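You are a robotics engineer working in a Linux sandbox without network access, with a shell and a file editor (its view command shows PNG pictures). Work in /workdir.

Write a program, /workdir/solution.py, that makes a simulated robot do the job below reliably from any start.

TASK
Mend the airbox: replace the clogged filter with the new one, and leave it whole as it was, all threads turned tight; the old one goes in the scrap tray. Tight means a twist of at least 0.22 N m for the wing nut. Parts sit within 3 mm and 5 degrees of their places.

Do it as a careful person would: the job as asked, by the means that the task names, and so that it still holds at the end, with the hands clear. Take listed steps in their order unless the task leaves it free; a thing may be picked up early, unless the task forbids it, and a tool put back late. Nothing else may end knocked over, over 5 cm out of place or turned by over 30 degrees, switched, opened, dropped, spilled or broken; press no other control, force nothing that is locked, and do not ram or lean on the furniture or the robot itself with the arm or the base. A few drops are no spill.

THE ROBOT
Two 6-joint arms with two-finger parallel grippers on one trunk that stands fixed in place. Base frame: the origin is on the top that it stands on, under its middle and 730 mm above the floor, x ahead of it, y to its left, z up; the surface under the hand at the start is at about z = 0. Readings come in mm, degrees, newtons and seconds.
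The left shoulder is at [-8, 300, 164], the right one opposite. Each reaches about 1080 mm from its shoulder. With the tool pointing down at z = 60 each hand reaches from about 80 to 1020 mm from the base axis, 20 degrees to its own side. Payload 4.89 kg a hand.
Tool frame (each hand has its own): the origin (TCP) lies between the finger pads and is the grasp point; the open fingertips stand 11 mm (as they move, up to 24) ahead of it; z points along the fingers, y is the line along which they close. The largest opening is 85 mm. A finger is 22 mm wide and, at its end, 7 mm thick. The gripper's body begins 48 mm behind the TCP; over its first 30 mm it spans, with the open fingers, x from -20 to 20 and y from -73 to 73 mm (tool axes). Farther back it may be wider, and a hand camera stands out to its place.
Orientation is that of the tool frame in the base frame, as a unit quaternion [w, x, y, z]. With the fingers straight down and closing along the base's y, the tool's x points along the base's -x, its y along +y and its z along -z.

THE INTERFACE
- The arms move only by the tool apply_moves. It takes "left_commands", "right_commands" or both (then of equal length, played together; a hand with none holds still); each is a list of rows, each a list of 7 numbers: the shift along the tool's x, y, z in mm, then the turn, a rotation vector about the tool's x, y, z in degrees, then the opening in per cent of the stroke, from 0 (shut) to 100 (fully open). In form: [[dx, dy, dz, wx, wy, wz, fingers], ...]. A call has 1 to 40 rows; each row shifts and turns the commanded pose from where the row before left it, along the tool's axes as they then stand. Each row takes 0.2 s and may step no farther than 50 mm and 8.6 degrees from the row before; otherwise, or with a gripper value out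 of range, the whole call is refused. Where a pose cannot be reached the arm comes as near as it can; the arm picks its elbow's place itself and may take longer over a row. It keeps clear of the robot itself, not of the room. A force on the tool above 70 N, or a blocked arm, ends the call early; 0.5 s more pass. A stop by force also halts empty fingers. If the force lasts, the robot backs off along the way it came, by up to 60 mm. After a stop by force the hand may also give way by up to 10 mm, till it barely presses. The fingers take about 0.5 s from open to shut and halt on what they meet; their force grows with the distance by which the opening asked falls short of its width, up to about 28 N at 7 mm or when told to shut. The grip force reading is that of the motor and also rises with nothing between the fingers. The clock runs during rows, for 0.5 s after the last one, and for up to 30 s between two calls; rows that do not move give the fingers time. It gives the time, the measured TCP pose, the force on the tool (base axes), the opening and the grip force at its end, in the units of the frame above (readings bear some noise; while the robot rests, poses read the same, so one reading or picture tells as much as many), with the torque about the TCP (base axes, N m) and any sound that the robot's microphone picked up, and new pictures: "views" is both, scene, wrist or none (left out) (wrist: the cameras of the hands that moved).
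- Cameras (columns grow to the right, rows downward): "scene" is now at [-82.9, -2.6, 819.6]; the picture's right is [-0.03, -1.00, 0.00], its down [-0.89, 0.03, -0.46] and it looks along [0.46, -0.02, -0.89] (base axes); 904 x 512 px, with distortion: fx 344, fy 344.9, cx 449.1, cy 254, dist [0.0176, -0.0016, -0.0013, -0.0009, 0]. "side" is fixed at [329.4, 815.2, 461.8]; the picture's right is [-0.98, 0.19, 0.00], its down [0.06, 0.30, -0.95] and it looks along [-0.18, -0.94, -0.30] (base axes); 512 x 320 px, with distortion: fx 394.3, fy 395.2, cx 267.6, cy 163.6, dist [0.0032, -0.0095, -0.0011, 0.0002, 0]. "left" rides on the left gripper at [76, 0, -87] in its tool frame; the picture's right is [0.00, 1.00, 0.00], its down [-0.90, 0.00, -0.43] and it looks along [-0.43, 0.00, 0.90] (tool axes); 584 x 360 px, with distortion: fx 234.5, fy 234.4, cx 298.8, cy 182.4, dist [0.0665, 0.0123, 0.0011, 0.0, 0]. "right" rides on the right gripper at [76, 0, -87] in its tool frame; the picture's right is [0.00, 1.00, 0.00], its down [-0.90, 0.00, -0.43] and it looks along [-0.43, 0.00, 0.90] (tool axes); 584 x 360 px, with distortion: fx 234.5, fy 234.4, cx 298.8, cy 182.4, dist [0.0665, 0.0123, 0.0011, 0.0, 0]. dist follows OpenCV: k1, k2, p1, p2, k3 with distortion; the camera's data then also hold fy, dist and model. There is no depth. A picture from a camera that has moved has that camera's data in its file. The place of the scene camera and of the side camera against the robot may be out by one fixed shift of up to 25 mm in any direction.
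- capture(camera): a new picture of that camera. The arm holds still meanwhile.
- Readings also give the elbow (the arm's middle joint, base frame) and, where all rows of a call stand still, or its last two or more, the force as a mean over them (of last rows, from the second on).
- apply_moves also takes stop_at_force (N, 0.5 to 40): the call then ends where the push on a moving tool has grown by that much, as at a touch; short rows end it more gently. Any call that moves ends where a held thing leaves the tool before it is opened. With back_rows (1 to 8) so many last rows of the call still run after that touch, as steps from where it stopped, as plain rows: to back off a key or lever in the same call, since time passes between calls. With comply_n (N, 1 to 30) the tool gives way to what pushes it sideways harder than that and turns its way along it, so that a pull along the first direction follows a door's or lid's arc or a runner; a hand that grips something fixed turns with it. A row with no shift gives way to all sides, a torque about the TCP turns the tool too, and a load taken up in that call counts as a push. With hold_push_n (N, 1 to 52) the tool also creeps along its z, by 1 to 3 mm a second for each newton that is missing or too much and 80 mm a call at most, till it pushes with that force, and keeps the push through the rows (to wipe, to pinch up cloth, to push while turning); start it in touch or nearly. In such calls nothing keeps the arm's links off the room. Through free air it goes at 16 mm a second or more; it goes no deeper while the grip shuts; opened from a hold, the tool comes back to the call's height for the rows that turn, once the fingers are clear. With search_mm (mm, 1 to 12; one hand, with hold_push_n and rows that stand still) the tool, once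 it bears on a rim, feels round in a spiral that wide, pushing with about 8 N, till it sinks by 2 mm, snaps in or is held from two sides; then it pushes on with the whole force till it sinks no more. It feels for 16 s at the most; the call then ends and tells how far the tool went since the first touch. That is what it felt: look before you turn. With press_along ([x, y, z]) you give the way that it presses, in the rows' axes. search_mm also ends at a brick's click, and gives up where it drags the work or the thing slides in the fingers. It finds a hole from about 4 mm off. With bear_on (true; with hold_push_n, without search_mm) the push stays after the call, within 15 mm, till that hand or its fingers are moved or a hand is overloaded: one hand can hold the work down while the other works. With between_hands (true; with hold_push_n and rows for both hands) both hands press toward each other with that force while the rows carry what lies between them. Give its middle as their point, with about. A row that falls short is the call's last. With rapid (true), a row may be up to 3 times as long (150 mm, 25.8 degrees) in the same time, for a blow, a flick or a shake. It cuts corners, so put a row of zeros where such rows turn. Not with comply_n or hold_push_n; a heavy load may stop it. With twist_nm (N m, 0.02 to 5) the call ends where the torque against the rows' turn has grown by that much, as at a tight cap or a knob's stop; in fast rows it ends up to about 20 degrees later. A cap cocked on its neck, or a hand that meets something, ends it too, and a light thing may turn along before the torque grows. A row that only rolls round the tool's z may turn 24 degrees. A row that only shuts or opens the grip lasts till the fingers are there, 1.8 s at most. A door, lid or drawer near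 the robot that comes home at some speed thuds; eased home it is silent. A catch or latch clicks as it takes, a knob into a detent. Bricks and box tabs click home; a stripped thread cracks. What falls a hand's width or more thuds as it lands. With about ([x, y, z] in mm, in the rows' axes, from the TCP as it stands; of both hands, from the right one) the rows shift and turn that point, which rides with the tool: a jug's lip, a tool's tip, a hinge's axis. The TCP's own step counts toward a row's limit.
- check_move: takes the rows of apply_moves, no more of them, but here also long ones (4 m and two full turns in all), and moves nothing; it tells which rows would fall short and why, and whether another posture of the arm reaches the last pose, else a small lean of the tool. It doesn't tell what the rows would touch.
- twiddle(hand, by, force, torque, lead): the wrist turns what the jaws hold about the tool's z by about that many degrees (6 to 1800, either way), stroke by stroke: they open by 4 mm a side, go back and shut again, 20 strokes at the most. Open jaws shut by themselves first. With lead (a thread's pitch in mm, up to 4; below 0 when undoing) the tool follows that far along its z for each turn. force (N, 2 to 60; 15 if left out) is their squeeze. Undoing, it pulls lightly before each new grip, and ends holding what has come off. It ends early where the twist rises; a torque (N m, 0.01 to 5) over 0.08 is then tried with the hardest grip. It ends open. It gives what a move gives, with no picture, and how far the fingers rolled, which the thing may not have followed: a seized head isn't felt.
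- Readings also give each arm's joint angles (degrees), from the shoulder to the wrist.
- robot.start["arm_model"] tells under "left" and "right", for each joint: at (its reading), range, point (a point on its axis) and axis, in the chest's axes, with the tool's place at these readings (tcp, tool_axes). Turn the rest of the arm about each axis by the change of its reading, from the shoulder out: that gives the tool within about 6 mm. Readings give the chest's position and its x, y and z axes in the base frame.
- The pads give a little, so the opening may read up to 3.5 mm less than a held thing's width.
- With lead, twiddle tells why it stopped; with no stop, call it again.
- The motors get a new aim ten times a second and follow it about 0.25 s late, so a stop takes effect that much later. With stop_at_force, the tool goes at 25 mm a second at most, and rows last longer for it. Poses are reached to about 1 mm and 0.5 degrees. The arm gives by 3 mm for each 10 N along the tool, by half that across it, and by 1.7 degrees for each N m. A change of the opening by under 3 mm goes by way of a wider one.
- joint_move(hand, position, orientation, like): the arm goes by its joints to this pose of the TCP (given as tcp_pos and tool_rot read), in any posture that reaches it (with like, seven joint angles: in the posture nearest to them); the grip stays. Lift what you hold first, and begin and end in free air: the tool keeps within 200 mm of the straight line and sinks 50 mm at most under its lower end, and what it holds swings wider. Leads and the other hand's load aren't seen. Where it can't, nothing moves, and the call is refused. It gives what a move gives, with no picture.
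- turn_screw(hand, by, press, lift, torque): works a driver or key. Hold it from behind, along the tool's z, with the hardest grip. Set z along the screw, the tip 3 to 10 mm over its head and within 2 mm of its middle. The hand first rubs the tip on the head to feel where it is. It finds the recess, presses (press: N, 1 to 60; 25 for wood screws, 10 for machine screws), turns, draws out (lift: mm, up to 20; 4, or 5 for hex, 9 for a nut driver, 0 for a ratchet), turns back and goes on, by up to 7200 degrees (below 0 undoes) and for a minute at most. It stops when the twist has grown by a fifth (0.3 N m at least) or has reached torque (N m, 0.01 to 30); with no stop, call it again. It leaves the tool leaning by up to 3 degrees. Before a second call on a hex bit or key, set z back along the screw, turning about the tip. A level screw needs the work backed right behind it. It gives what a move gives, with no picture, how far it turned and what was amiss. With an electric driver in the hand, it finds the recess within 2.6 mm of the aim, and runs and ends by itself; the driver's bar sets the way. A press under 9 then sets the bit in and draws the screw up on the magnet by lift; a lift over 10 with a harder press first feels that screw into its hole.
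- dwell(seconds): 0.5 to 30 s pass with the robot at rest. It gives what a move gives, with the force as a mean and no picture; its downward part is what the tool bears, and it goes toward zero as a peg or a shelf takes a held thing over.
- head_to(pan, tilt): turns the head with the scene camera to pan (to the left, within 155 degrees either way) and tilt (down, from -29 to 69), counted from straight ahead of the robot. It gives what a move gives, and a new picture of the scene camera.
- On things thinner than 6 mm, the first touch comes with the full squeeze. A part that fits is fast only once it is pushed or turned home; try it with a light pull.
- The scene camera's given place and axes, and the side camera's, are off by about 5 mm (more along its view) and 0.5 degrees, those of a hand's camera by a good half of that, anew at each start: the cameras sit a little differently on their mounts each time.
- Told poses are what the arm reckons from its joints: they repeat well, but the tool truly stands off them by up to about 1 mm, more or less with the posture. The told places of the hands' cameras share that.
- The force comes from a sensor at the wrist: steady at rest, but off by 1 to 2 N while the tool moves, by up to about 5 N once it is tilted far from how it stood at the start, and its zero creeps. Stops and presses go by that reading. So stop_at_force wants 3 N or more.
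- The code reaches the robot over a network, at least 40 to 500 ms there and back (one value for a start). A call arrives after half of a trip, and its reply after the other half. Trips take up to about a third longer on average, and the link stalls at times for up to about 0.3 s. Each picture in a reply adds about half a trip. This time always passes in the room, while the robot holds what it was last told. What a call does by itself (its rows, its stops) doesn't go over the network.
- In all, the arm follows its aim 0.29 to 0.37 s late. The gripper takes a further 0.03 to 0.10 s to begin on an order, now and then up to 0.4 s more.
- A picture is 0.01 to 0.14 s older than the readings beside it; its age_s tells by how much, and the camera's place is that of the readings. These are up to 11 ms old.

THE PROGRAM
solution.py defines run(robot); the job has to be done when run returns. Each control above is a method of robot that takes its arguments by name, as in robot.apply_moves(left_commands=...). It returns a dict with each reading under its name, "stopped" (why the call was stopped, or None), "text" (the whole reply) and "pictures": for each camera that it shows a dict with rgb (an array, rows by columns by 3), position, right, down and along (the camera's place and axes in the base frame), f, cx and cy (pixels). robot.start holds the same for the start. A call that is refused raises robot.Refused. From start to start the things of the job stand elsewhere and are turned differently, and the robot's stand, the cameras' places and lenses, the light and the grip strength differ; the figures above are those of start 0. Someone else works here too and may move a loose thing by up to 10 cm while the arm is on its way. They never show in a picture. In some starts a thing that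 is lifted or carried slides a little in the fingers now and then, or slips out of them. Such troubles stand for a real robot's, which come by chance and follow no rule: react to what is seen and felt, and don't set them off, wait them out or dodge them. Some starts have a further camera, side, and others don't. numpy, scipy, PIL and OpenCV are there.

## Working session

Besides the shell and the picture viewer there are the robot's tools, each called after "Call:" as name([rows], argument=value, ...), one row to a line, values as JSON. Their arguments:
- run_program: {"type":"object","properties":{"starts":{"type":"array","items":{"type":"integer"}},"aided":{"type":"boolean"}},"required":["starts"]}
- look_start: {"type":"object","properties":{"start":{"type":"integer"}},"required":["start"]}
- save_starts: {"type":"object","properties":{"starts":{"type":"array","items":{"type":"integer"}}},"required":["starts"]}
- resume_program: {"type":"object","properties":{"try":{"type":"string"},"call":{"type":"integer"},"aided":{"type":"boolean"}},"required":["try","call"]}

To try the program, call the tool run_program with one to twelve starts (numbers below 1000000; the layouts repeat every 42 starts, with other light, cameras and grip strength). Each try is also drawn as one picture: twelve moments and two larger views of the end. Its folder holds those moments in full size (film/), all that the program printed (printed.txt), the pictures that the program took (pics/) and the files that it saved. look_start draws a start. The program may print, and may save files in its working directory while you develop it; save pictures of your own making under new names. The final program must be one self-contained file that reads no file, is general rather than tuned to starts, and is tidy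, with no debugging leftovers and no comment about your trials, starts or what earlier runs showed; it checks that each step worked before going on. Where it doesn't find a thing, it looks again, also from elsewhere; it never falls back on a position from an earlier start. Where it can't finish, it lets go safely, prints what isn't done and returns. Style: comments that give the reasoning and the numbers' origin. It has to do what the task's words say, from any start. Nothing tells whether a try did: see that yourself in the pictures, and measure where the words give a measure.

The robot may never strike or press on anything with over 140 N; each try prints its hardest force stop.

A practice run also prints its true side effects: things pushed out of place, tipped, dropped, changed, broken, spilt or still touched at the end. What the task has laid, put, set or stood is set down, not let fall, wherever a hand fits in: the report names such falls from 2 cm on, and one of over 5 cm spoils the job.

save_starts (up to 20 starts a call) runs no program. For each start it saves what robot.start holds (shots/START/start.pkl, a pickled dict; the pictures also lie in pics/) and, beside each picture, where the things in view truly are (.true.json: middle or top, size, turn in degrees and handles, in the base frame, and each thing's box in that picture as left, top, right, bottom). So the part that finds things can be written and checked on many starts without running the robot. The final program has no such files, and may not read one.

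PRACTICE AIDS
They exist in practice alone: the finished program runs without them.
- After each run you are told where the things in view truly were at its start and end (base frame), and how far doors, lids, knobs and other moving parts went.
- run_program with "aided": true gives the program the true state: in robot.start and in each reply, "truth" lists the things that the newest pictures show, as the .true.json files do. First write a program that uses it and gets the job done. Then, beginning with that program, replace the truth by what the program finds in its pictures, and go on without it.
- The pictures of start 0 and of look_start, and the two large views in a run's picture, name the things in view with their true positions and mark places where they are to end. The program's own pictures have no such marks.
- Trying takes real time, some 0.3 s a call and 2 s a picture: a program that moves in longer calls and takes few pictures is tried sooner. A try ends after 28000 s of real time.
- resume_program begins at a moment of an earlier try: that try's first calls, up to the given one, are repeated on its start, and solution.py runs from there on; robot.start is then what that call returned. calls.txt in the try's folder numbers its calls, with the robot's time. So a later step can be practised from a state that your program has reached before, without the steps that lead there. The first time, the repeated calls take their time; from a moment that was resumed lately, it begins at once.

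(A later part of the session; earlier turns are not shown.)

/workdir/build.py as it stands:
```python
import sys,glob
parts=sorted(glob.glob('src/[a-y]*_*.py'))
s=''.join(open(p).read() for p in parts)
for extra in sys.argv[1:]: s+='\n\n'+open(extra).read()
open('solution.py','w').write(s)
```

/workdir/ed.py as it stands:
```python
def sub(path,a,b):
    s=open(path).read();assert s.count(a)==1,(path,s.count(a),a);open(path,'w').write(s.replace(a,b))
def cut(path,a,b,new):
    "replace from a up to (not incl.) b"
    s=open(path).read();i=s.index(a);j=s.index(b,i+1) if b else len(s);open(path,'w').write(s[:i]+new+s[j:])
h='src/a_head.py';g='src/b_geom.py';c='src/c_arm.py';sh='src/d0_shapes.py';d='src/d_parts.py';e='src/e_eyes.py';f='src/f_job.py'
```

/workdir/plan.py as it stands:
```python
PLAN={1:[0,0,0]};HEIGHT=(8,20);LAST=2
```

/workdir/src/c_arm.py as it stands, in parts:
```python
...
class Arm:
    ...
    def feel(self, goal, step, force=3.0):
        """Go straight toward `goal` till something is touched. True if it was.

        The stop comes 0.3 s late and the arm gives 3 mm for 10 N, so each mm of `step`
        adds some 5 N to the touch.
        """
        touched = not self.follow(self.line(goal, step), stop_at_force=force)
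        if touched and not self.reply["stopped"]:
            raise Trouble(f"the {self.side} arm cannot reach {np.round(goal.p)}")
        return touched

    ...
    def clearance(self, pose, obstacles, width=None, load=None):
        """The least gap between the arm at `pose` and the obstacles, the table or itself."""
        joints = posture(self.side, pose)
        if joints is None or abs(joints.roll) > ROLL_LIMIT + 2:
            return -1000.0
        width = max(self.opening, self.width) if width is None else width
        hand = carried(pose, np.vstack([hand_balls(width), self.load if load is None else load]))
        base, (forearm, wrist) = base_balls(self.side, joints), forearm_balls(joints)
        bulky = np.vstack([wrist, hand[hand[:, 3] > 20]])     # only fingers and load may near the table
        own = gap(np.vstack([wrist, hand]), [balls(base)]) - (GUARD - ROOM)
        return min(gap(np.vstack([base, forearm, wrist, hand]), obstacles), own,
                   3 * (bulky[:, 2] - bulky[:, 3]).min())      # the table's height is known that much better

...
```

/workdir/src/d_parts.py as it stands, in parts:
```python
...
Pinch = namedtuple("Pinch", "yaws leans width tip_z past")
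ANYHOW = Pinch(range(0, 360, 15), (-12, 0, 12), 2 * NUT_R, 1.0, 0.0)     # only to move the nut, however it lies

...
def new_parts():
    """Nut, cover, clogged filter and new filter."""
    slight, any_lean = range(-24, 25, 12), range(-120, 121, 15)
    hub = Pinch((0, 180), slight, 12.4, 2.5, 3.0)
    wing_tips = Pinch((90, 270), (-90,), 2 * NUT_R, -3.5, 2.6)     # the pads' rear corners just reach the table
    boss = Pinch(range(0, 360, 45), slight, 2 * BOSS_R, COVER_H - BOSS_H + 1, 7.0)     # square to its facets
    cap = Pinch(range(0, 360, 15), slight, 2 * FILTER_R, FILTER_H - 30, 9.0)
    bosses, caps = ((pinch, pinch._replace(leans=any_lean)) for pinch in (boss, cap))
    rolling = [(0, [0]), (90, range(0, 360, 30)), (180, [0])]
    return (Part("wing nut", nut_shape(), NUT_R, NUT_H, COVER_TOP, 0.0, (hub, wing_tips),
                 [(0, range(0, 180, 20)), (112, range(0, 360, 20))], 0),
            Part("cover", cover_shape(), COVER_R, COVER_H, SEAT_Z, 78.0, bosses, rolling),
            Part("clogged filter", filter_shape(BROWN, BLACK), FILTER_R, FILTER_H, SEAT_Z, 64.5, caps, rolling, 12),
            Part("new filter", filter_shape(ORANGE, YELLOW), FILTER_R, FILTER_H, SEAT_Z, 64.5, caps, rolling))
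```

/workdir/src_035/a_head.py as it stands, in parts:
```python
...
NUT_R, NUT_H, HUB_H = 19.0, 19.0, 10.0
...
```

```bash
cd /workdir && sed -n 1,300p src/f_job.py
```

```text
# ---------------------------------------------------------------------------- the job

HOVER = 55.0                       # from this far back the hand looks at a part before it takes it
OVER_STUD = STUD_TOP + 22          # a part may hang 12 mm lower than it did and still pass over it
AROUND_WINGS = 2 * NUT_R + 9        # the opening at which the fingers can swing round the nut
SLANT = 63.0                       # the most that the hand leans from the vertical
AWKWARD = 30.0                     # what a grip that cannot stand a fallen part up is marked down by, in mm of room
STANDING = upright((0, 0))
SEEN = 0.3                         # the least certainty of one close view: a good one gives 0.5 to 1.2
TIGHT = 0.42                       # N m: about twice the 0.22 asked, as the reading is good to 0.05


class Job:
    def __init__(self, robot):
        self.arms = [Arm(robot, side) for side in MIRROR]
        self.arm = self.idle = None
        self.eyes = Eyes(robot, self.arms)
        self.parts = self.nut, self.cover, self.old, self.new = new_parts()
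        self.stud = self.tray = self.leaflet = self.table = None
        self.grip = None           # the held part's pose in the tool frame
        self.taken_as = None       # and its axes before it was taken
        self.cover_yaw = 0.0
        self.rear = None           # the x behind which the elbow must not swing

    def steps(self):
        return [("find the airbox and the tray", self.survey),
                ("take the wing nut off", lambda: self.bring(self.nut, self.set_aside)),
                ("take the cover off", lambda: self.bring(self.cover, self.set_aside)),
                ("put the clogged filter in the tray", lambda: self.bring(self.old, self.scrap)),
                ("fit the new filter", lambda: self.bring(self.new, self.fit)),
                ("fit the cover", lambda: self.bring(self.cover, self.fit)),
                ("screw the wing nut on tight", lambda: self.bring(self.nut, self.screw_on))]

    # ---- the room

    def obstacles(self, *without):
        found = [balls(MAST), self.idle.as_obstacle(), lambda P: P[:, 0] - self.rear]
        if "airbox" not in without:        # bracket, dish and stud; the bracket gets room all round
            found += [drum(upright(self.stud), *size) for size in ((78, 72), (48, 84), (3, STUD_TOP))]
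        found += [part.obstacle() for part in self.parts if part.pose and part not in without]
        found.append((walls if "tray" in without else box)(self.tray, TRAY_SIZE))
        if self.leaflet:
            found.append(lectern(self.leaflet))
        return found

    def on_stud(self, part):
        return apart(part.pose.p, self.stud) < 12 and part.pose.p[2] > part.seat_z - 6

    def stack(self):
        return [part for part in self.parts if part.pose and self.on_stud(part)]

    def over_stud(self, z, roll):
        return rolled_to(self.arm.side, at_height(self.stud, z), -UP, roll)

    def free_spots(self, part, radii, toward):
        """Places on the table round the airbox: those with room, far from its edges and near `toward` first."""
        spots = np.array([at_height(self.stud, 0) + r * level(h) for r in radii for h in range(0, 360, 10)])
        feet = [drum(upright(foot), 170, 200) for foot in SHOULDER.values()]
        plate = drum(upright(self.stud), 100, 8)
        free = np.min([obstacle(spots + 10 * UP) for obstacle in [*self.obstacles(), plate, *feet]], axis=0)
        inland = np.minimum(spots[:, :2] - self.table[0], self.table[1] - spots[:, :2]).min(axis=1)
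        merit = (np.minimum(free - part.radius, 60) + 0.4 * np.minimum(inland, 200)
                 - 0.15 * np.linalg.norm(spots - at_height(toward, 0), axis=1))
        usable = (inland > part.radius + 20) & (spots[:, 0] > 90)     # the cameras see little behind the shoulders
        return spots[usable][np.argsort(-merit[usable])]

    def survey(self):
        """Both hands look round from over the table; then one arm makes way and the other finds the stud."""
        eyes = self.eyes
        for x, rolls in ((340, (-100, 80)), (320, (160, -20)), (440, (-100, 80))):
            for arm in sorted(self.arms, key=lambda arm: abs(arm.aim.p[1])):
                others = [balls(MAST)] + [other.as_obstacle() for other in self.arms if other is not arm]
                m = MIRROR[arm.side]
                for roll in rolls:
                    arm.travel(rolled_to(arm.side, np.array([x, -230 * m, 480]), -UP, roll * m), others)
                    eyes.overview.append(eyes.look(arm))
            airbox = eyes.find_standing(self.cover.shape, SEAT_Z, 0.5)
            self.tray = eyes.find_standing(tray_shape(), 0.0, 1.0, range(0, 180, 45))
            if airbox and self.tray:
                break
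        else:
            raise Trouble("they are nowhere to be seen")
        self.stud, self.leaflet = airbox.p, eyes.find_leaflet()
        self.stack_up(0.0)
        self.arm, self.idle = self.arms if self.tray.p[1] > self.stud[1] else self.arms[::-1]
        self.limit_backswing()
        heading = posture(self.idle.side, self.idle.aim).heading
        self.idle.travel(self.idle.folded(heading), [balls(MAST), self.arm.as_obstacle()])
        self.make_way()
        views = self.look_twice(self.stud, 300) + self.look_twice(self.stud, 215)
        if not views:
            raise Trouble("the airbox is out of reach")
        nut = eyes.find_stud(self.cover, self.nut, views)
        self.stud, self.cover_yaw = nut.p, heading_of(nut.R[:, 0])
        self.stack_up(self.cover_yaw)
        eyes.overview += views
        self.leaflet, self.table = self.leaflet or eyes.find_leaflet(), eyes.find_table()
        self.new.pose = eyes.find_standing(self.new.shape, 0.0, 0.5)

    def limit_backswing(self):
        """A wall or post may stand unseen behind the robot, so the elbow gets only the room that it needs.

        It swings farthest back over the tray; leaning the hand outward there saves 60 mm.
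        """
        side = self.arm.side
        leant = pointing_down(heading_of(self.tray.p - SHOULDER[side]), self.old.lean)
        chain = base_balls(side, posture(side, Pose(at_height(self.tray.p, 130), leant)))
        self.rear = min((chain[:, 0] - chain[:, 3]).min(), -150) - ROOM - 8     # the shoulder itself needs 150

    def stack_up(self, yaw):
        for part in (self.nut, self.cover, self.old):
            part.pose = upright(self.stud, part.seat_z, yaw)

    def make_way(self, part=None):
        """Turn the folded arm, no farther than the airbox and this part need, and not into the leaflet."""
        idle, sense = self.idle, MIRROR[self.idle.side]
        start = posture(idle.side, idle.aim).heading
        airbox = [drum(upright(self.stud), 135, 330), drum(upright(self.stud), 85, 600)]

        def leaflet_gap(heading):
            return min(ROOM, idle.clearance(idle.folded(heading), [lectern(self.leaflet)], 0.0)) if self.leaflet else ROOM

        def merit(heading):
            room = idle.clearance(idle.folded(heading), airbox, 0.0) - 4
            if part:
                in_the_way = [idle.as_obstacle(idle.folded(heading))]
                room = min([room] + [m for m, _ in self.grasps(part, part.pose, in_the_way)[:1]])
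            return min(room, ROOM + 6) - 0.04 * abs(heading - start)
        outward = [h for h in sense * np.arange(0, -151, -15.0)
                   if min(map(leaflet_gap, np.linspace(start, h, 12))) > leaflet_gap(start) - 2]
        best = max([start, *outward], key=merit)
        if best != start:
            idle.follow([idle.folded(h) for h in np.linspace(start, best, int(abs(best - start) / 6) + 2)[1:]])

    # ---- looking for a part

    def look_twice(self, xy, height):
        """Two views from over a place, at opposite rolls and as near as there is room for; or none."""
        arm, obstacles = self.arm, self.obstacles()
        arm.opening = STROKE
        offsets = sorted((aside + rise * UP for aside in ASIDE for rise in np.arange(0, CEILING - height, 40)),
                         key=lambda offset: np.linalg.norm(offset * [1.5, 1.5, 1]))
        pairs = ([rolled_to(arm.side, at_height(xy, height) + offset, -UP, r)
                  for r in sorted((roll, roll - 180), key=lambda r: abs(r - arm.roll))]
                 for offset, roll in product(offsets, (90, 45, 135, 10)))
        roomy = (pair for pair in pairs if all(arm.clearance(pose, obstacles) > ROOM / 2 for pose in pair))
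        for pair in islice(roomy, 6):
            views = [self.eyes.look(arm) for pose in pair if arm.try_travel(pose, obstacles)]
            if len(views) == 2:
                return views
        return []

    def look_closely(self, part, pose):
        """Check a part's rough pose from near by, and keep the exact one. True if it is there."""
        middle = part.shape.middle_at(pose)
        part.pose = pose
        views, part.pose = self.look_twice(middle, middle[2] + part.radius + 60), None
        if not views:
            return False
        sure, pose = self.eyes.find_fallen(part, views, grid(middle, part.radius, part.radius / 4), self.stud)
        if sure < 2 * SEEN:
            return False
        if part is not self.nut:
            pose = squared_up(pose, self.cover_yaw)
        if tilt_of(pose) < 10:             # then it stands, and most likely on the stud or on the table
            middle, z = part.shape.middle_at(pose), pose.p[2]
            threaded = apart(middle, self.stud) < 5 and z > part.seat_z - 6
            pose = upright(self.stud if threaded else middle, z * (z > 2.5), heading_of(pose.R[:, 0]))
        part.pose = pose
        return True

    def search(self, part, last_seen):
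        """Look for a lost part: where it was last seen, then all round the airbox and the tray."""
        ring = [self.stud + r * level(h) for r, step in ((150, 90), (330, 45)) for h in range(0, 360, step)]
        refuted = []
        for station in [last_seen, self.tray.p, *(spot for spot in ring if spot[0] > 0)]:
            views = self.look_twice(station, 250)
            for _ in range(2 if views else 0):
                places = grid(station, 200, part.shape.size / 6)
                for wrong in refuted:
                    places = places[np.hypot(*(places - wrong)[:, :2].T) > part.radius]
                sure, pose = self.eyes.find_fallen(part, views, places, self.stud)
                if sure < 0.7 * SEEN:
                    break
                if self.look_closely(part, pose):
                    return
                refuted.append(part.shape.middle_at(pose))
        raise Trouble("it is nowhere to be seen")

    def has_moved(self, part):
        """Look whether the part is where it is thought to be."""
        before, on_stud = part.pose, self.on_stud(part)
        sure, pose = self.eyes.find_again(part, self.eyes.look(self.arm), on_stud)
        if sure < SEEN:
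            raise Trouble("it is no longer there")
        shift = np.linalg.norm(part.shape.middle_at(pose) - part.shape.middle_at(before))
        # One view places a standing part to 1.5 mm; the nut, a fallen part or a height on the stud only to 3.5 mm.
        rough = on_stud or part is self.nut or tilt_of(before) > 8
        if shift < (4.0 if rough else 2.0) and angle_between(pose.R, before.R) < 8:
            return False
        part.pose = pose
        if part is self.nut and not self.look_closely(part, pose):
            raise Trouble("it is no longer there")
        return True

    # ---- taking and carrying

    def bring(self, part, finish):
        """Take the part and finish with it; if that goes wrong, see where it is now and begin anew."""
        last_seen = self.stud
        for _ in range(12):
            if part.pose is None:
                self.search(part, last_seen)
            try:
                self.take(part)
                return finish(part)
            except Trouble as trouble:
                print(f"{part.name}: {trouble}")
                last_seen = self.let_go(part)
        raise Trouble(f"the {part.name} could not be handled")

    def let_go(self, part):
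        """Get the hand empty and clear; what it still holds is set down. Tells where the part was last."""
        arm = self.arm
        if self.grip and arm.width > EMPTY:
            with suppress(Trouble):
                self.lift(part)
                self.set_aside(part)
                return part.pose.p
        if self.grip and arm.width > EMPTY:
            with suppress(Trouble):
                arm.feel(raised(arm.aim, -arm.aim.p[2]), 2.0)
        last_seen = (part.pose or arm.aim).p
        self.hold(part, None)
        arm.set_fingers(min(STROKE, arm.width + 22))
        if arm.aim.p[2] < 230:
            arm.follow(arm.line(backed_off(arm.aim, HOVER), 5.0), stop_at_force=8.0)
        return last_seen

    def grasps(self, part, pose, obstacles, pinch=None):
        """(merit, tool pose) for a part at `pose`, the best first: with room, little lean and a slack wrist."""
        arm, pinch, found = self.arm, pinch or part.pinch_at(pose), []
        for yaw, lean in product(pinch.yaws, pinch.leans):
            tool = compose(pose, pinch_pose(pinch, yaw, lean))
            joints, slant = posture(arm.side, tool), 180 - tilt_of(tool)
            if joints and slant < SLANT and abs(tool.R[2, 1]) < 0.3 + 0.4 * (pose.p[2] > 70):
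                cost = 0.02 * abs(joints.roll) + 0.3 * max(abs(lean), slant)
                if pinch is part.fallen_pinch:     # with other leans, wrist or camera would meet the table
                    cost += AWKWARD * (part is not self.nut and not -60 <= lean <= 30)     # as it is stood up
                elif part.lean is not None:
                    cost += 3 * abs(lean - part.lean)
                found.append((cost, tool))
        # A large fallen part may lean on something, and the model's balls are some 6 mm larger than the hand.
        least, ranked = 3 if part is self.nut else -6 * (tilt_of(pose) > 8), []
        for cost, tool in sorted(found, key=lambda item: item[0]):
            if sum(merit > ROOM + 8 - cost for merit, _ in ranked) >= 4:
                break
            room = min(arm.clearance(backed_off(tool, d), obstacles, pinch.width + 24) for d in (0, HOVER))
            ranked.append((min(room, ROOM + 8) - cost - 1000 * (room < least), tool))
        return sorted(ranked, key=lambda item: -item[0])

    def approach(self, part, stack):
        """Bring the open hand over the part. Gives the pinch and the tool pose that grips it."""
        arm, obstacles = self.arm, self.obstacles(part, *stack, "tray")
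        ways = [(part.pinch_at(part.pose), [part.pose])]
        if part is self.nut and not stack:     # it is small enough to end up close against something
            middle = part.shape.middle_at(part.pose)
            anyhow = ANYHOW, [upright(middle + 7 * level(h)) for h in range(0, 360, 60)]
            ways = [anyhow] if part.misses > 2 else ways + [anyhow]
        for pinch, poses in ways:
            arm.opening = min(STROKE, pinch.width + 24)
            options = [option for pose in poses for option in self.grasps(part, pose, obstacles, pinch)]
            for merit, tool in sorted(options, key=lambda option: -option[0])[:8]:
                if merit > -500 and arm.try_travel(backed_off(tool, HOVER), self.obstacles(), [tool, raised(tool, 40)]):
                    return pinch, tool
        raise Trouble("there is no way to it")

    def take(self, part):
        if part is self.nut and self.on_stud(part) and tilt_of(part.pose) < 10:
            return self.unscrew()
        arm = self.arm
        for _ in range(8):
            self.make_way(part)
            stack = self.stack() if self.on_stud(part) else []
            pinch, tool = self.approach(part, stack)
            if not stack and self.has_moved(part):
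                continue
            arm.settle(backed_off(tool, 32))
            part.misses += 1
            if arm.feel(tool, 4.0, 5.0):
                raise Trouble("the fingers met something on their way down")
            if not stack and self.has_moved(part):
                arm.shift(backed_off(arm.aim, HOVER))
                continue
            arm.settle(tool)
            self.close_on(part, pinch)
            self.lift(part)
            return self.regard(part)
```

```bash
cd /workdir && sed -n 300,600p src/f_job.py; cat dev.py dev_drop.py
```

```text
            return self.regard(part)
        raise Trouble("it does not keep still")

    def close_on(self, part, pinch):
        arm, self.taken_as = self.arm, part.pose.R
        place = compose(inverse(arm.pose), part.pose).p * [1, 0, 1]     # the pads centre it between them
        grip = Pose(place, arm.aim.R.T @ part.pose.R)
        arm.set_fingers(0.0)
        if arm.width < EMPTY or pinch is not ANYHOW and abs(arm.width - pinch.width) > 4.0:
            raise Trouble(f"the fingers shut to {arm.width} mm instead of {pinch.width}")
        if self.on_stud(part):             # aim where the stud has drawn the hand, so that it does not bind
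            arm.shift(Pose(at_height(arm.pose.p, arm.aim.p[2]), arm.aim.R))
        self.hold(part, grip)
        part.misses = 0

    def hold(self, part, grip):
        """Note how the part is held, or with None that it is not."""
        self.grip, part.pose = grip, None
        self.arm.load = carried(grip, part.outline()) if grip else np.zeros((0, 4))

    def lift(self, part):
        """Raise the held part straight up, off the stud if it is over it."""
        foot = self.held_at().p
        rise = (OVER_STUD if apart(foot, self.stud) < part.radius + 10 else 40) - foot[2]
        if self.arm.feel(raised(self.arm.aim, max(rise, 15.0)), 5.0, 8.0):
            raise Trouble("it is caught")

    def regard(self, part):
        """See how the part sits in the fingers: it may slide at any time. They hide most of the nut."""
        if part is not self.nut:
            sure, grip = self.eyes.in_hand(part, self.eyes.look(self.arm), self.grip)
            if sure > SEEN:
                self.hold(part, grip)

    def tool_for(self, place):
        """The tool pose that has the held part at this place."""
        return compose(place, inverse(self.grip))

    def held_at(self):
        return compose(self.arm.pose, self.grip)

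    def placings(self, xy, heights, obstacles, rest=STANDING, wanted=None):
        """(merit, pose) for the held part at rest at xy, the best first. The hand needs room at all heights."""
        ranked = []
        for yaw in np.arange(0, 360, 30) + (wanted or 0):
            places = [compose(upright(xy, z, yaw), rest) for z in heights]
            tools = [self.tool_for(place) for place in places]
            if 180 - tilt_of(tools[0]) > SLANT + 5:
                return []
            room = min(self.arm.clearance(tool, obstacles, self.arm.width + 22) for tool in tools)
            if room > 0:
                turning = abs(posture(self.arm.side, tools[0]).roll - self.arm.roll)
                ranked.append((min(room, ROOM + 8) - 0.02 * turning + 10 * (yaw == wanted), places[0]))
        return sorted(ranked, key=lambda item: -item[0])

    def carry(self, part, place, over):
        """Carry the held part to `over` mm above a place. False if there is no way there and down.

        It could drop and roll, so it is high only between the stud and a free spot beside the airbox.
        """
        arm, goal, obstacles = self.arm, raised(place, over), self.obstacles()
        low, high = sorted((arm.aim, self.tool_for(goal)), key=lambda tool: tool.p[2])
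        if high.p[2] - low.p[2] > 100:
            lead = at_height(high.R @ self.grip.p, 0)
            for spot in self.free_spots(part, [part.radius + 102], low.p):
                foot, top = (Pose(at_height(spot, z) - lead, high.R) for z in (low.p[2] + 5, high.p[2]))
                if (all(arm.clearance(tool, obstacles) > ROOM for tool in (foot, between(foot, top, 0.5), top))
                        and any(arm.routes(low, foot, obstacles, foot.p[2] + 30)) and arm.try_travel(foot, obstacles)):
                    self.regard(part)
                    break
        return arm.try_travel(self.tool_for(goal), obstacles, [self.tool_for(raised(place, -10.0))])

    # ---- putting down

    def stand(self, part, place):
        """Set the held part down at `place`, over which it hangs."""
        arm = self.arm
        self.regard(part)
        arm.shift(self.tool_for(raised(place, 18.0)))
        if not arm.feel(self.tool_for(raised(place, -20.0)), 1.0):
            raise Trouble("nothing is under it")
        self.release(part, Pose(at_height(self.held_at().p, place.p[2]), place.R))

    def release(self, part, pose):
        arm = self.arm
        self.hold(part, None)
        part.pose = pose
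        arm.set_fingers(min(STROKE, arm.width + 22))
        arm.shift(backed_off(arm.aim, HOVER))

    def rests(self, part):
        """The ways to put the held part down: standing or, where its grip does not allow that, tipped over.

        The nut is tipped only so far that it rocks onto its foot, or else laid as it lay.
        """
        angle = 25 if part is self.nut else 90
        tipped = min((turn(self.grip.R[1], sense * angle) for sense in (1, -1)), key=lambda R: R[2] @ self.grip.R[2])
        return [STANDING] + [Pose(part.shape.rest_height(R) * UP - R @ part.shape.middle, R) for R in (tipped, self.taken_as)]

    def set_aside(self, part):
        """Put it on free table near the airbox; if lying, then so that the next grip can stand it up."""
        obstacles, spots = self.obstacles(), self.free_spots(part, range(170, 311, 20), self.stud)
        if part is self.nut and self.on_stud(self.cover) and self.old in self.stack():
            spots = sorted(spots, key=lambda spot: apart(spot, spots[0]) < 130)        # the best is kept for the cover

        def is_handy(place):
            return any(merit > -AWKWARD / 2 for merit, _ in self.grasps(part, place, obstacles))
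        for rest, least, spot in product(self.rests(part), (ROOM, 0.0), spots[:80]):
            lying = tilt_of(rest) > FALLEN
            for merit, place in self.placings(spot, (0, 45), obstacles, rest)[:6 if lying else 1]:
                if merit > least and (not lying or is_handy(place)) and self.carry(part, place, 35.0):
                    self.stand(part, place)
                    if not lying:
                        part.pose = upright(part.pose.p, 0.0, heading_of(place.R[:, 0]))
                    self.has_moved(part)
                    return
        raise Trouble("there is no free place for it")

    def scrap(self, part):
        """Put it in the tray, a little off the middle if that gives the arm more room."""
        spots = [self.tray.p] + [self.tray.p + 20 * level(h) for h in range(0, 360, 45)]
        for rest in self.rests(part):
            options = [(merit - 0.1 * apart(spot, self.tray.p), place) for spot in spots
                       for merit, place in self.placings(spot, (TRAY_FLOOR, 50), self.obstacles("tray"), rest)[:2]]
            for _, place in sorted(options, key=lambda option: -option[0]):
                if self.carry(part, place, 44.0):
                    self.stand(part, place)
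                    if self.has_moved(part) and apart(part.shape.middle_at(part.pose), self.tray.p) > 45:
                        raise Trouble("it is not in the tray")
                    return
        raise Trouble("the tray is out of reach")

    # ---- the stud

    def fit(self, part):
        """Lower filter or cover over the stud, whose tip has to find a hole with 1 mm of play."""
        arm, meets = self.arm, STUD_TOP - part.roof
        if self.grip.R[2, 2] > -0.87:          # held more than 30 degrees askew
            raise Trouble("it needs a better grip")
        options = self.placings(self.stud, (part.seat_z, OVER_STUD), self.obstacles("airbox", *self.stack()),
                                wanted=self.cover_yaw if part is self.cover else None)
        for _, seat in options:
            if self.carry(part, seat, OVER_STUD - part.seat_z):
                break
        else:
            raise Trouble("it cannot be brought over the stud as it is held")

        def at(z, along=0.0, across=0.0):
            """The part's hole on the stud's axis, and its foot swung so far along and across the pads."""
            R = turn(arm.aim.R[:, 1] * along - arm.aim.R[:, 0] * across, math.degrees(1 / part.roof)) @ seat.R
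            return self.tool_for(Pose(at_height(self.stud, z + part.roof) - part.roof * R[:, 2], R))
        for _ in range(4):
            blocked = arm.feel(at(meets + 14), 4.0, 4.0)
            self.regard(part)
            arm.settle(at(self.held_at().p[2] + 10 if blocked else meets + 8))
            if blocked:
                continue
            if not arm.feel(at(meets - 5), 0.5):
                break
            arm.follow([], rest=10, hold_push_n=4, search_mm=4, press_along=arm.downward)
            self.regard(part)
            if self.held_at().p[2] < meets - 4:
                break
        else:
            raise Trouble("the stud does not find its hole")
        # The foot has 1 mm of play too, round the dish's boss or within its rim, which are 6 mm high.
        for swing in ((0, 0), (1.5, 0), (-1.5, 0), (0, 1.5), (0, -1.5), (3, 0), (-3, 0)):
            if any(swing):
                arm.shift(at(part.seat_z + 9, *swing), rest=1)
            arm.feel(at(part.seat_z - 8, *swing), 1.2)
            self.regard(part)
            if self.held_at().p[2] < part.seat_z + 3:
                break
        else:
            raise Trouble("it does not go down on its seat")
        self.release(part, seat)
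        if self.has_moved(part):
            raise Trouble("it is not on its seat")

    def shut_on_hub(self):
        arm, width = self.arm, self.nut.pinch.width
        arm.set_fingers(0.0)
        if abs(arm.width - width) > 2.5:
            raise Trouble(f"the fingers shut to {arm.width} mm instead of {width}")

    def grip_anew(self, z, roll):
        """Swing the open fingers back round the nut and shut them again."""
        arm = self.arm
        arm.set_fingers(AROUND_WINGS)
        arm.spin(roll - arm.roll)
        arm.settle(self.over_stud(z, roll))
        self.shut_on_hub()

    def is_on_thread(self):
        """Pull 2.5 mm, which is some 5 N if the nut holds; a free nut comes along."""
        arm, before = self.arm, self.arm.pose.p[2]
        arm.shift(raised(arm.aim, 2.5), rest=3)
        held = arm.pose.p[2] - before < 0.9
        if held:
            arm.shift(raised(arm.aim, -2.0))
        return held

    def unscrew(self):
        """Undo the nut in half turns and lift it off. The hand's turning also shows the stud's axis."""
        arm, nut = self.arm, self.nut
        pinch = pinch_pose(nut.pinch, 0, 0)
        z = min(max(nut.pose.p[2], COVER_TOP), STUD_TOP) + pinch.p[2]
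        roll = wrap(posture(arm.side, compose(nut.pose, pinch)).roll + 80, 180) - 80
        arm.opening = AROUND_WINGS
        arm.travel(self.over_stud(z + 30, roll), self.obstacles())
        arm.settle(self.over_stud(z + 25, roll))
        if arm.feel(self.over_stud(z, roll), 4.0, 5.0):
            raise Trouble("the fingers met something on their way down")
        arm.settle(self.over_stud(z, roll))
        self.shut_on_hub()
        middles = []
        for stroke in range(16):           # the stud stands out by 5 turns
            start = arm.pose.p
            arm.spin(90 - arm.roll, rest=3)
            if stroke:
                middles.append((start + arm.pose.p) / 2)
                self.stud = np.mean(middles[-5:], axis=0)
            if not self.is_on_thread():
                arm.spin(75, rise=1.5)     # the thread's last turn still hooks it till then
                if not arm.feel(raised(arm.aim, 10), 1.0, 4.0):
                    break
                arm.spin(-75)
            z = min(z + PITCH / 2, STUD_TOP + pinch.p[2])
            self.grip_anew(z, -90)
        else:
            raise Trouble("it does not come off")
        for part in self.stack():
            part.pose = Pose(at_height(self.stud, part.pose.p[2]), part.pose.R)
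        self.hold(nut, inverse(pinch))
        arm.shift(raised(arm.aim, 16))

    def screw_on(self, nut):
        """Start the nut on the thread, run it down in half turns and tighten it."""
        arm, hub = self.arm, nut.pinch
        reach = pinch_pose(hub, 0, 0).p[2]

        def at(z, astray=0.0):
            """The hand upright and wound up for a stroke, with the nut's foot on the stud's axis."""
            over = self.over_stud(z, 90)
            return Pose(over.p - over.R @ (self.grip.p + [astray, 0, 0]), over.R)
        if self.grip.R[2, 2] > -0.99 or abs(arm.width - hub.width) > 2.5:
            raise Trouble("it needs a better grip")
        if not self.carry(nut, compose(at(STUD_TOP), self.grip), 28.0):
            raise Trouble("it cannot be brought over the stud")
        # The stud draws it in from 1.5 mm off. Along the pads it may have slid farther than that.
        for astray in (0.0, 1.8, -1.8):
            arm.spin(90 - arm.roll)
            if abs(arm.width - hub.width) > 2.5:
                raise Trouble("it needs a better grip")
            arm.settle(at(STUD_TOP + 8, astray))
            if not arm.feel(at(STUD_TOP - 6, astray), 0.3):
                raise Trouble("it missed the stud")
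            arm.shift(raised(arm.aim, -0.7))   # 2 N, to keep it on the thread's start
            arm.spin(-180, rest=3)
            if self.is_on_thread():
                break
            arm.shift(raised(arm.aim, 6))
        else:
            raise Trouble("it does not take the thread")
        self.hold(nut, None)
        for stroke in range(1, 16):
            self.grip_anew(max(STUD_TOP - PITCH / 2 * (stroke + 1), COVER_TOP) + reach, 90)
            slack = arm.twist
            if not arm.spin(-180, step=15, twist_nm=0.12):
                break
        if stroke < 7:                         # of the 9 that bring it down on the cover
            raise Trouble("it binds before it is down")
        # The twist rises by 0.016 N m a degree.
        while arm.twist - slack < TIGHT and arm.roll > 6 - ROLL_LIMIT:
            arm.spin(-5, rest=3)
        if arm.twist - slack < TIGHT:
            raise Trouble("it does not get tight")
        arm.set_fingers(AROUND_WINGS)
        arm.shift(raised(arm.aim, 100))
        nut.pose = upright(self.stud, nut.seat_z)


def run(robot):
    job = Job(robot)
    steps = job.steps()
    for index, (_, step) in enumerate(steps):
        try:
            step()
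        except Trouble as trouble:
            print(f"Stopped: {trouble}. Not done: " + "; ".join(name for name, _ in steps[index:]))
            return
    print("The airbox is mended.")
import pickle,builtins,sys,functools,traceback
np.set_printoptions(precision=1,suppress=True,linewidth=200)
OUT=open('out.txt','w');LOG=[];JOB=[None]
def print(*a):
    builtins.print(*a,file=OUT,flush=True)
    if not str(a[0]).startswith('  '): builtins.print(*a)
def _f(x):
    if isinstance(x,Pinch): return f'P{x.width}/{x.tip_z}'
    if isinstance(x,Pose): return f"{np.round(x.p,1)}/y{heading_of(x.R[:,0]):.0f}/t{tilt_of(x):.0f}"
    if isinstance(x,Part): return x.name
    if isinstance(x,(float,np.floating)): return f"{x:.2f}"
    if isinstance(x,tuple): return '('+', '.join(_f(y) for y in x)+')'
    if isinstance(x,(list,View,Shape,range)) or callable(x): return '.'
    if isinstance(x,np.ndarray) and x.size>3: return '.'
    return str(x)
def _trace(cls,*names):
    for name in names:
        def make(fn,name):
            def w(self,*a,**k):
                r='RAISED'
                try: r=fn(self,*a,**k);return r
                finally:
                    j=JOB[0];arm=j and (j.arm or j.arms[0])
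                    print('  ',arm and arm.reply['t'],f'#{len(LOG)-1}',name,*[_f(x) for x in a],'->',_f(r),'' if cls is Eyes or not arm else f"@{_f(arm.pose)} w{arm.width} r{arm.roll:.0f} F{arm.force} T{arm.twist}")
            return w
        setattr(cls,name,make(getattr(cls,name),name))
_view=Eyes.view
def view(self,arm,picture):
    v=_view(self,arm,picture);f=sys._getframe(1)
    tags=[]
    while f and f.f_code.co_name!='run':
        n=f.f_code.co_name
        if n[0] not in '<_' and n not in('w','look','bring'): tags.append(n+(' '+f.f_locals['part'].name if isinstance(f.f_locals.get('part'),Part) else ''))
        f=f.f_back
    links=np.vstack([MAST]+[base_balls(e.side,posture(e.side,e.aim)) for e in self.arms])
    LOG.append(('/'.join(tags[:3]) or 'start',dict(pictures={arm.side:picture},truth=TRUTH[0]),dict(side=arm.side,p=v.tool.p,R=v.tool.R,w=arm.width,t=arm.reply['t'],links=links,page=self.page,offset=v.offset)))
    return v
Eyes.view=view;TRUTH=[None]
_trace(Eyes,'find_standing','find_stud','find_fallen','find_again','in_hand')
_trace(Job,'take','approach','close_on','lift','carry','stand','look_closely','is_on_thread','let_go','screw_on','fit','search','make_way')
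_follow=Arm.follow
def follow(self,path,rest=0,**o):
    N[0]+=1
    try: return _follow(self,path,rest,**o)
    finally:
        if 'search_mm' in o: print('   SPIRAL',self.reply['text'][:300].replace('\n',' | '))
        elif self.reply.get('stopped') or 'sound' in self.reply['text']: print('   stop',self.reply['t'],_f(self.pose),(self.reply['stopped'] or '')[:90],[l for l in self.reply['text'].split('\n') if 'sound' in l])
Arm.follow=follow
_settle=Arm.settle;SET=[]
def settle(self,goal,*a):
    t=self.reply['t'];n=N[0];_settle(self,goal,*a);SET.append((N[0]-n,*(self.pose.p-goal.p),angle_between(self.pose.R,goal.R)))
Arm.settle=settle;N=[0]
_init=Job.__init__
def init(self,robot): _init(self,robot);JOB[0]=self
Job.__init__=init
run_job=run
class Spy:
    def __init__(s,r): s.r=r
    def __getattr__(s,k): return getattr(s.r,k)
    def capture(s,**k): r=s.r.capture(**k);TRUTH[0]=r.get('truth');return r
def run(robot):
    try: run_job(Spy(robot))
    except SystemExit: pass
    except Exception: print(traceback.format_exc())
    finally:
        if JOB[0]: print('   offsets',JOB[0].eyes.offsets,'stud',JOB[0].stud)
        pickle.dump(LOG,open('log.pkl','wb'));pickle.dump(SET,open('set.pkl','wb'))
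# forced drops: PLAN = {step index: [part indices dropped before it]}
import random
def drop(self, part):
    rnd=self.rnd;arm=self.arm
    for _ in range(600):
        spot=at_height(self.stud,0)+rnd.uniform(110,300)*level(rnd.uniform(0,360))
        if min(*(spot[:2]-self.table[0]),*(self.table[1]-spot[:2]))<(170 if part is not self.nut else 110): continue
        h=rnd.uniform(*HEIGHT);tilt=rnd.uniform(68,82) if part is not self.nut else rnd.uniform(45,59)
        if part is self.nut: h+=25
        R=turn(level(rnd.uniform(0,360)),tilt)@turn(UP,rnd.uniform(0,360))
        place=Pose(at_height(spot,h+part.shape.rest_height(R))-R@part.shape.middle,R)
        tool=self.tool_for(place)
        if 180-tilt_of(tool)<60 and abs(tool.R[2,1])<0.4 and arm.clearance(tool,self.obstacles(),85)>8 and arm.try_travel(tool,self.obstacles()): break
    else: raise Trouble('no drop place')
    print('  DROP',part.name,_f(place))
    self.hold(part,None);arm.set_fingers(85);arm.follow([],rest=10)
    self.search(part,spot)
    print('DROPPED',part.name,'found',_f(part.pose))
_steps=Job.steps
def steps(self):
    s=_steps(self);out=[]
    self.rnd=random.Random(int(abs(self.arms[0].pose.p.sum()+self.arms[1].pose.p.sum())*10)+int(self.eyes.overview[0].picture['rgb'].sum()))
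    def one(k):
        part=self.parts[k];lean=part.lean
        for _ in range(4):
            if part.pose is not None and tilt_of(part.pose)<8: break
            self.bring(part,self.set_aside)
            print('RESTORED',part.name,_f(part.pose))
        if k: part.lean=24
        self.bring(part,lambda p:drop(self,p));part.lean=lean
    for i,step in enumerate(s[:LAST]):
        out+=[('drop',lambda k=k:one(k)) for k in PLAN.get(i,[])]+[step]
    return out
Job.steps=steps
```

```bash
cd /workdir && ls runs/038_start7 runs/038_start7/film | head -40; grep -n "blocked" runs/038_start7/out.txt | head -5; grep -n -i "blocked" runs/038_start7/calls.txt | head -5 | cut -c1-400
```

```text
runs/038_start7:
calls.txt
film
film.png
log.pkl
out.txt
pics
printed.txt
set.pkl
solution.py

runs/038_start7/film:
00_0s.png
01_47s.png
02_107s.png
03_153s.png
04_248s.png
05_345s.png
06_542s.png
07_753s.png
08_929s.png
09_1087s.png
10_1347s.png
11_1546s.png
51:   stop 420.1 [320.3 -80.8  36.8]/y-91/t115 stopped in row 5 (left hand): the arm was blocked (forearm on something outside); the comm []
68:   stop 497.1 [320.3 -81.1  38.2]/y-91/t115 stopped in row 3 (left hand): the arm was blocked (forearm on something outside); the comm []
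85:   stop 577.9 [319.5 -81.7  38.6]/y-91/t115 stopped in row 2 (left hand): the arm was blocked (forearm on something outside); the comm []
102:   stop 659.8 [320.3 -80.2  37. ]/y-91/t115 stopped in row 4 (left hand): the arm was blocked (forearm on something outside); the comm []
119:   stop 736.0 [320.1 -81.3  35.4]/y-91/t115 stopped in row 6 (left hand): the arm was blocked (forearm on something outside); the comm []
```

```bash
cd /workdir && sed -n 40,56p runs/038_start7/out.txt | cut -c1-260; grep -n "42[0-9]\.[0-9]" runs/038_start7/calls.txt | head -8 | cut -c1-300; cat runs/038_start7/printed.txt | head -30
```

```text
   368.5 #22 find_fallen wing nut . . [129.9 -99.9 194.5] -> (0.77, [286.4 -66.3   9.2]/y65/t112) 
   368.5 #22 look_closely wing nut [286.4 -66.1   9.2]/y66/t112 -> True @[294.8 -70.   84.4]/y-140/t180 w85.1 r90 F[-0.4  0.1  0.1] T0.0
   368.5 #22 search wing nut [295.6 -71.3  84.7] -> None @[294.8 -70.   84.4]/y-140/t180 w85.1 r90 F[-0.4  0.1  0.1] T0.0
   368.5 #22 make_way wing nut -> None @[294.8 -70.   84.4]/y-140/t180 w85.1 r90 F[-0.4  0.1  0.1] T0.0
   381.7 #22 approach wing nut . -> (P38.0/-3.5, [299.5 -72.3  24.8]/y-25/t158) @[318.3 -81.8  75.7]/y-25/t158 w62.5 r-160 F[-1.3 -0.5  0.1] T-0.06
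   381.7 #23 find_again wing nut . False -> (0.98, [288.  -66.6   9.2]/y62/t112) 
   388.8 #24 find_again wing nut . False -> (1.03, [287.9 -67.4   9.2]/y64/t112) 
   398.6 #24 close_on wing nut P38.0/-3.5 -> None @[299.8 -72.5  25.3]/y-25/t158 w38.0 r-160 F[-0.3 -0.7  0.3] T-0.06
   401.1 #24 lift wing nut -> None @[299.9 -72.7  56.2]/y-25/t158 w38.0 r-160 F[-0.4 -0.9 -0.1] T-0.08
   401.1 #24 take wing nut -> None @[299.9 -72.7  56.2]/y-25/t158 w38.0 r-160 F[-0.4 -0.9 -0.1] T-0.08
   416.8 #24 carry wing nut [319.9 -95.9   2.9]/y-0/t25 35.00 -> True @[320.7 -81.   53.9]/y-90/t115 w38.0 r140 F[0.2 0.4 0.6] T-0.09
   stop 420.1 [320.3 -80.8  36.8]/y-91/t115 stopped in row 5 (left hand): the arm was blocked (forearm on something outside); the comm []
   424.1 #24 stand wing nut [319.9 -95.9   2.9]/y-0/t25 -> None @[320.6 -31.   59.3]/y-91/t115 w59.9 r129 F[0.3 0.3 0.1] T-0.11
   424.1 #25 find_again wing nut . False -> (0.14, [256.6 -51.7   0. ]/y-67/t0) 
wing nut: it is no longer there
   430.4 #25 let_go wing nut -> [320.3 -96.1   0. ] @[320.8  18.9  82.2]/y-91/t115 w82.1 r112 F[ 0.5  0.  -0.1] T-0.14
   445.4 #27 find_fallen wing nut . . [129.9 -99.9 194.5] -> (1.87, [319.7 -85.1   4.5]/y172/t87) 
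180:180 420.1 s apply_moves
181:181 422.2 s apply_moves
182:182 424.1 s apply_moves
183:183 424.6 s capture
184:184 427.1 s apply_moves
603:603 1420.0 s check_move
604:604 1429.0 s apply_moves
DROPPED wing nut found [ 248.4 -118.3    9.2]/y-7/t112
wing nut: it is no longer there
wing nut: it is no longer there
wing nut: it is no longer there
wing nut: it is no longer there
wing nut: it is no longer there
wing nut: it is no longer there
wing nut: it is no longer there
wing nut: it is no longer there
wing nut: it is no longer there
RESTORED wing nut [320.1 -98.9   0. ]/y170/t0
DROPPED wing nut found [260.9  59.9   9.2]/y-157/t112
wing nut: it is no longer there
RESTORED wing nut [319.6 -95.6   0. ]/y-0/t0
DROPPED wing nut found [353.8  59.   -0. ]/y81/t0
The airbox is mended.
```

View /workdir/runs/038_start7/film.png

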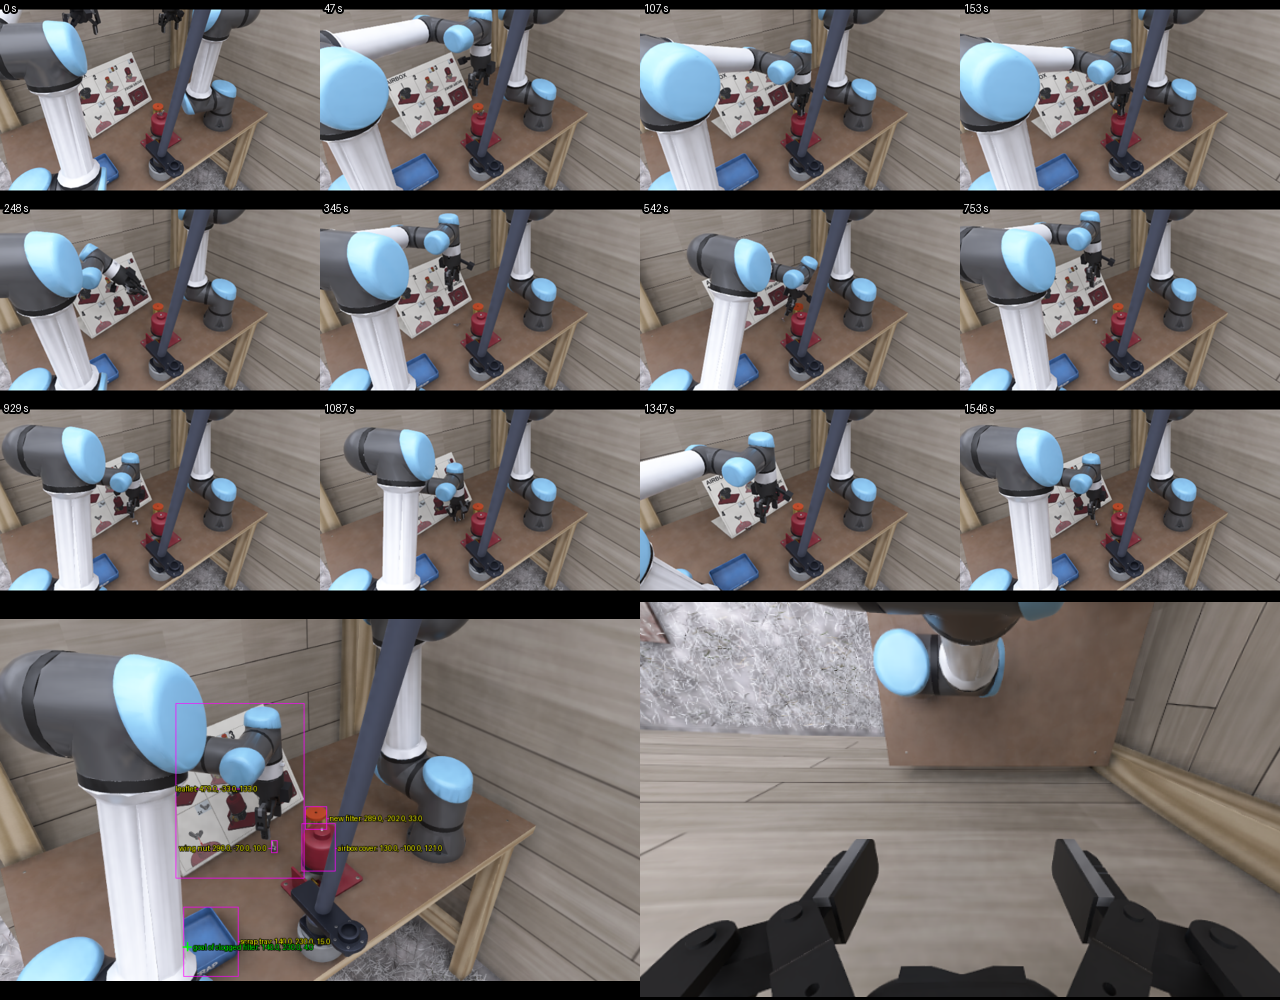

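```bash
cd /workdir && cp -r src src_038 && python3 - <<'E'
from ed import *
sub(d,"2 * NUT_R, 1.0, 0.0) ","2 * NUT_R, 3.5, 0.0) ")
sub(d,"-3.5, 2.6)     # the pads' rear corners just reach the table","-3.5, 0.7)     # the pads' rear corners stay 2 mm over the table")
sub(c,"""        bulky = np.vstack([wrist, hand[hand[:, 3] > 20]])     # only fingers and load may near the table
""","""        # Only fingers and load may near the table; the forearm's end reaches 75 mm under the knuckle.
        bulky = np.vstack([wrist, hand[hand[:, 3] > 20], [[*joints.knuckle, 85]]])
""")
sub(c,"""        if touched and not self.reply["stopped"]:
""","""        if touched and "blocked" in (self.reply["stopped"] or "blocked"):
""")
E
grep -h "stop " runs/03[3-8]*/out.txt | sed -e 's/.*\/t[0-9]* //' -e 's/[0-9.]\+/N/g' | sort | uniq -c | sort -rn | head -20
```

```text
    211 stopped in row N (right hand): the force on the tool changed by as much as was asked; the []
    167 stopped in row N (left hand): the force on the tool changed by as much as was asked; the  []
     41 stopped in row N (right hand): the force on the tool passed its limit at N N (the readin []
     35 stopped in row N (right hand): the force on the tool changed by as much as was asked; the  []
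     14 stopped in row N (left hand): the torque grew by the amount asked; the commanded pose is n []
     11 stopped in row N (left hand): the force on the tool changed by as much as was asked; the c []
     11 stopped in row N (left hand): the arm was blocked (forearm on something outside); the comm []
      9 stopped in row N (left hand): the held thing left the tool; the commanded pose is now the  []
      7 stopped in row N (left hand): the held thing left the tool; the commanded pose is now the []
      6 stopped in row N (right hand): the torque grew by the amount asked; the commanded pose is  []
      4 stopped in row N (left hand): the force on the tool passed its limit at N N (the reading []
      1 stopped in row N (right hand): the held thing left the tool; the commanded pose is now the []
      1 stopped in row N (right hand): the force on the tool passed its limit at N N (the reading []
      1 stopped in row N (right hand): the arm was blocked (upper arm on something outside); the c []
      1 stopped in row N (left hand): the force on the tool passed its limit at N N (the readings []
```

```bash
cd /workdir && grep -c "passed its limit" runs/03[3-8]*/out.txt | grep -v ":0"; grep -l "upper arm on" runs/03[3-8]*/out.txt; echo 'PLAN={2:[1],3:[2],4:[3]};HEIGHT=(8,20);LAST=7' > plan.py; python3 build.py dev.py dev_drop.py plan.py
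```

```text
runs/037_start2/out.txt:4
runs/037_start3/out.txt:41
runs/038_start3/out.txt:1
runs/038_start7/out.txt:1
runs/033_start23/out.txt
```

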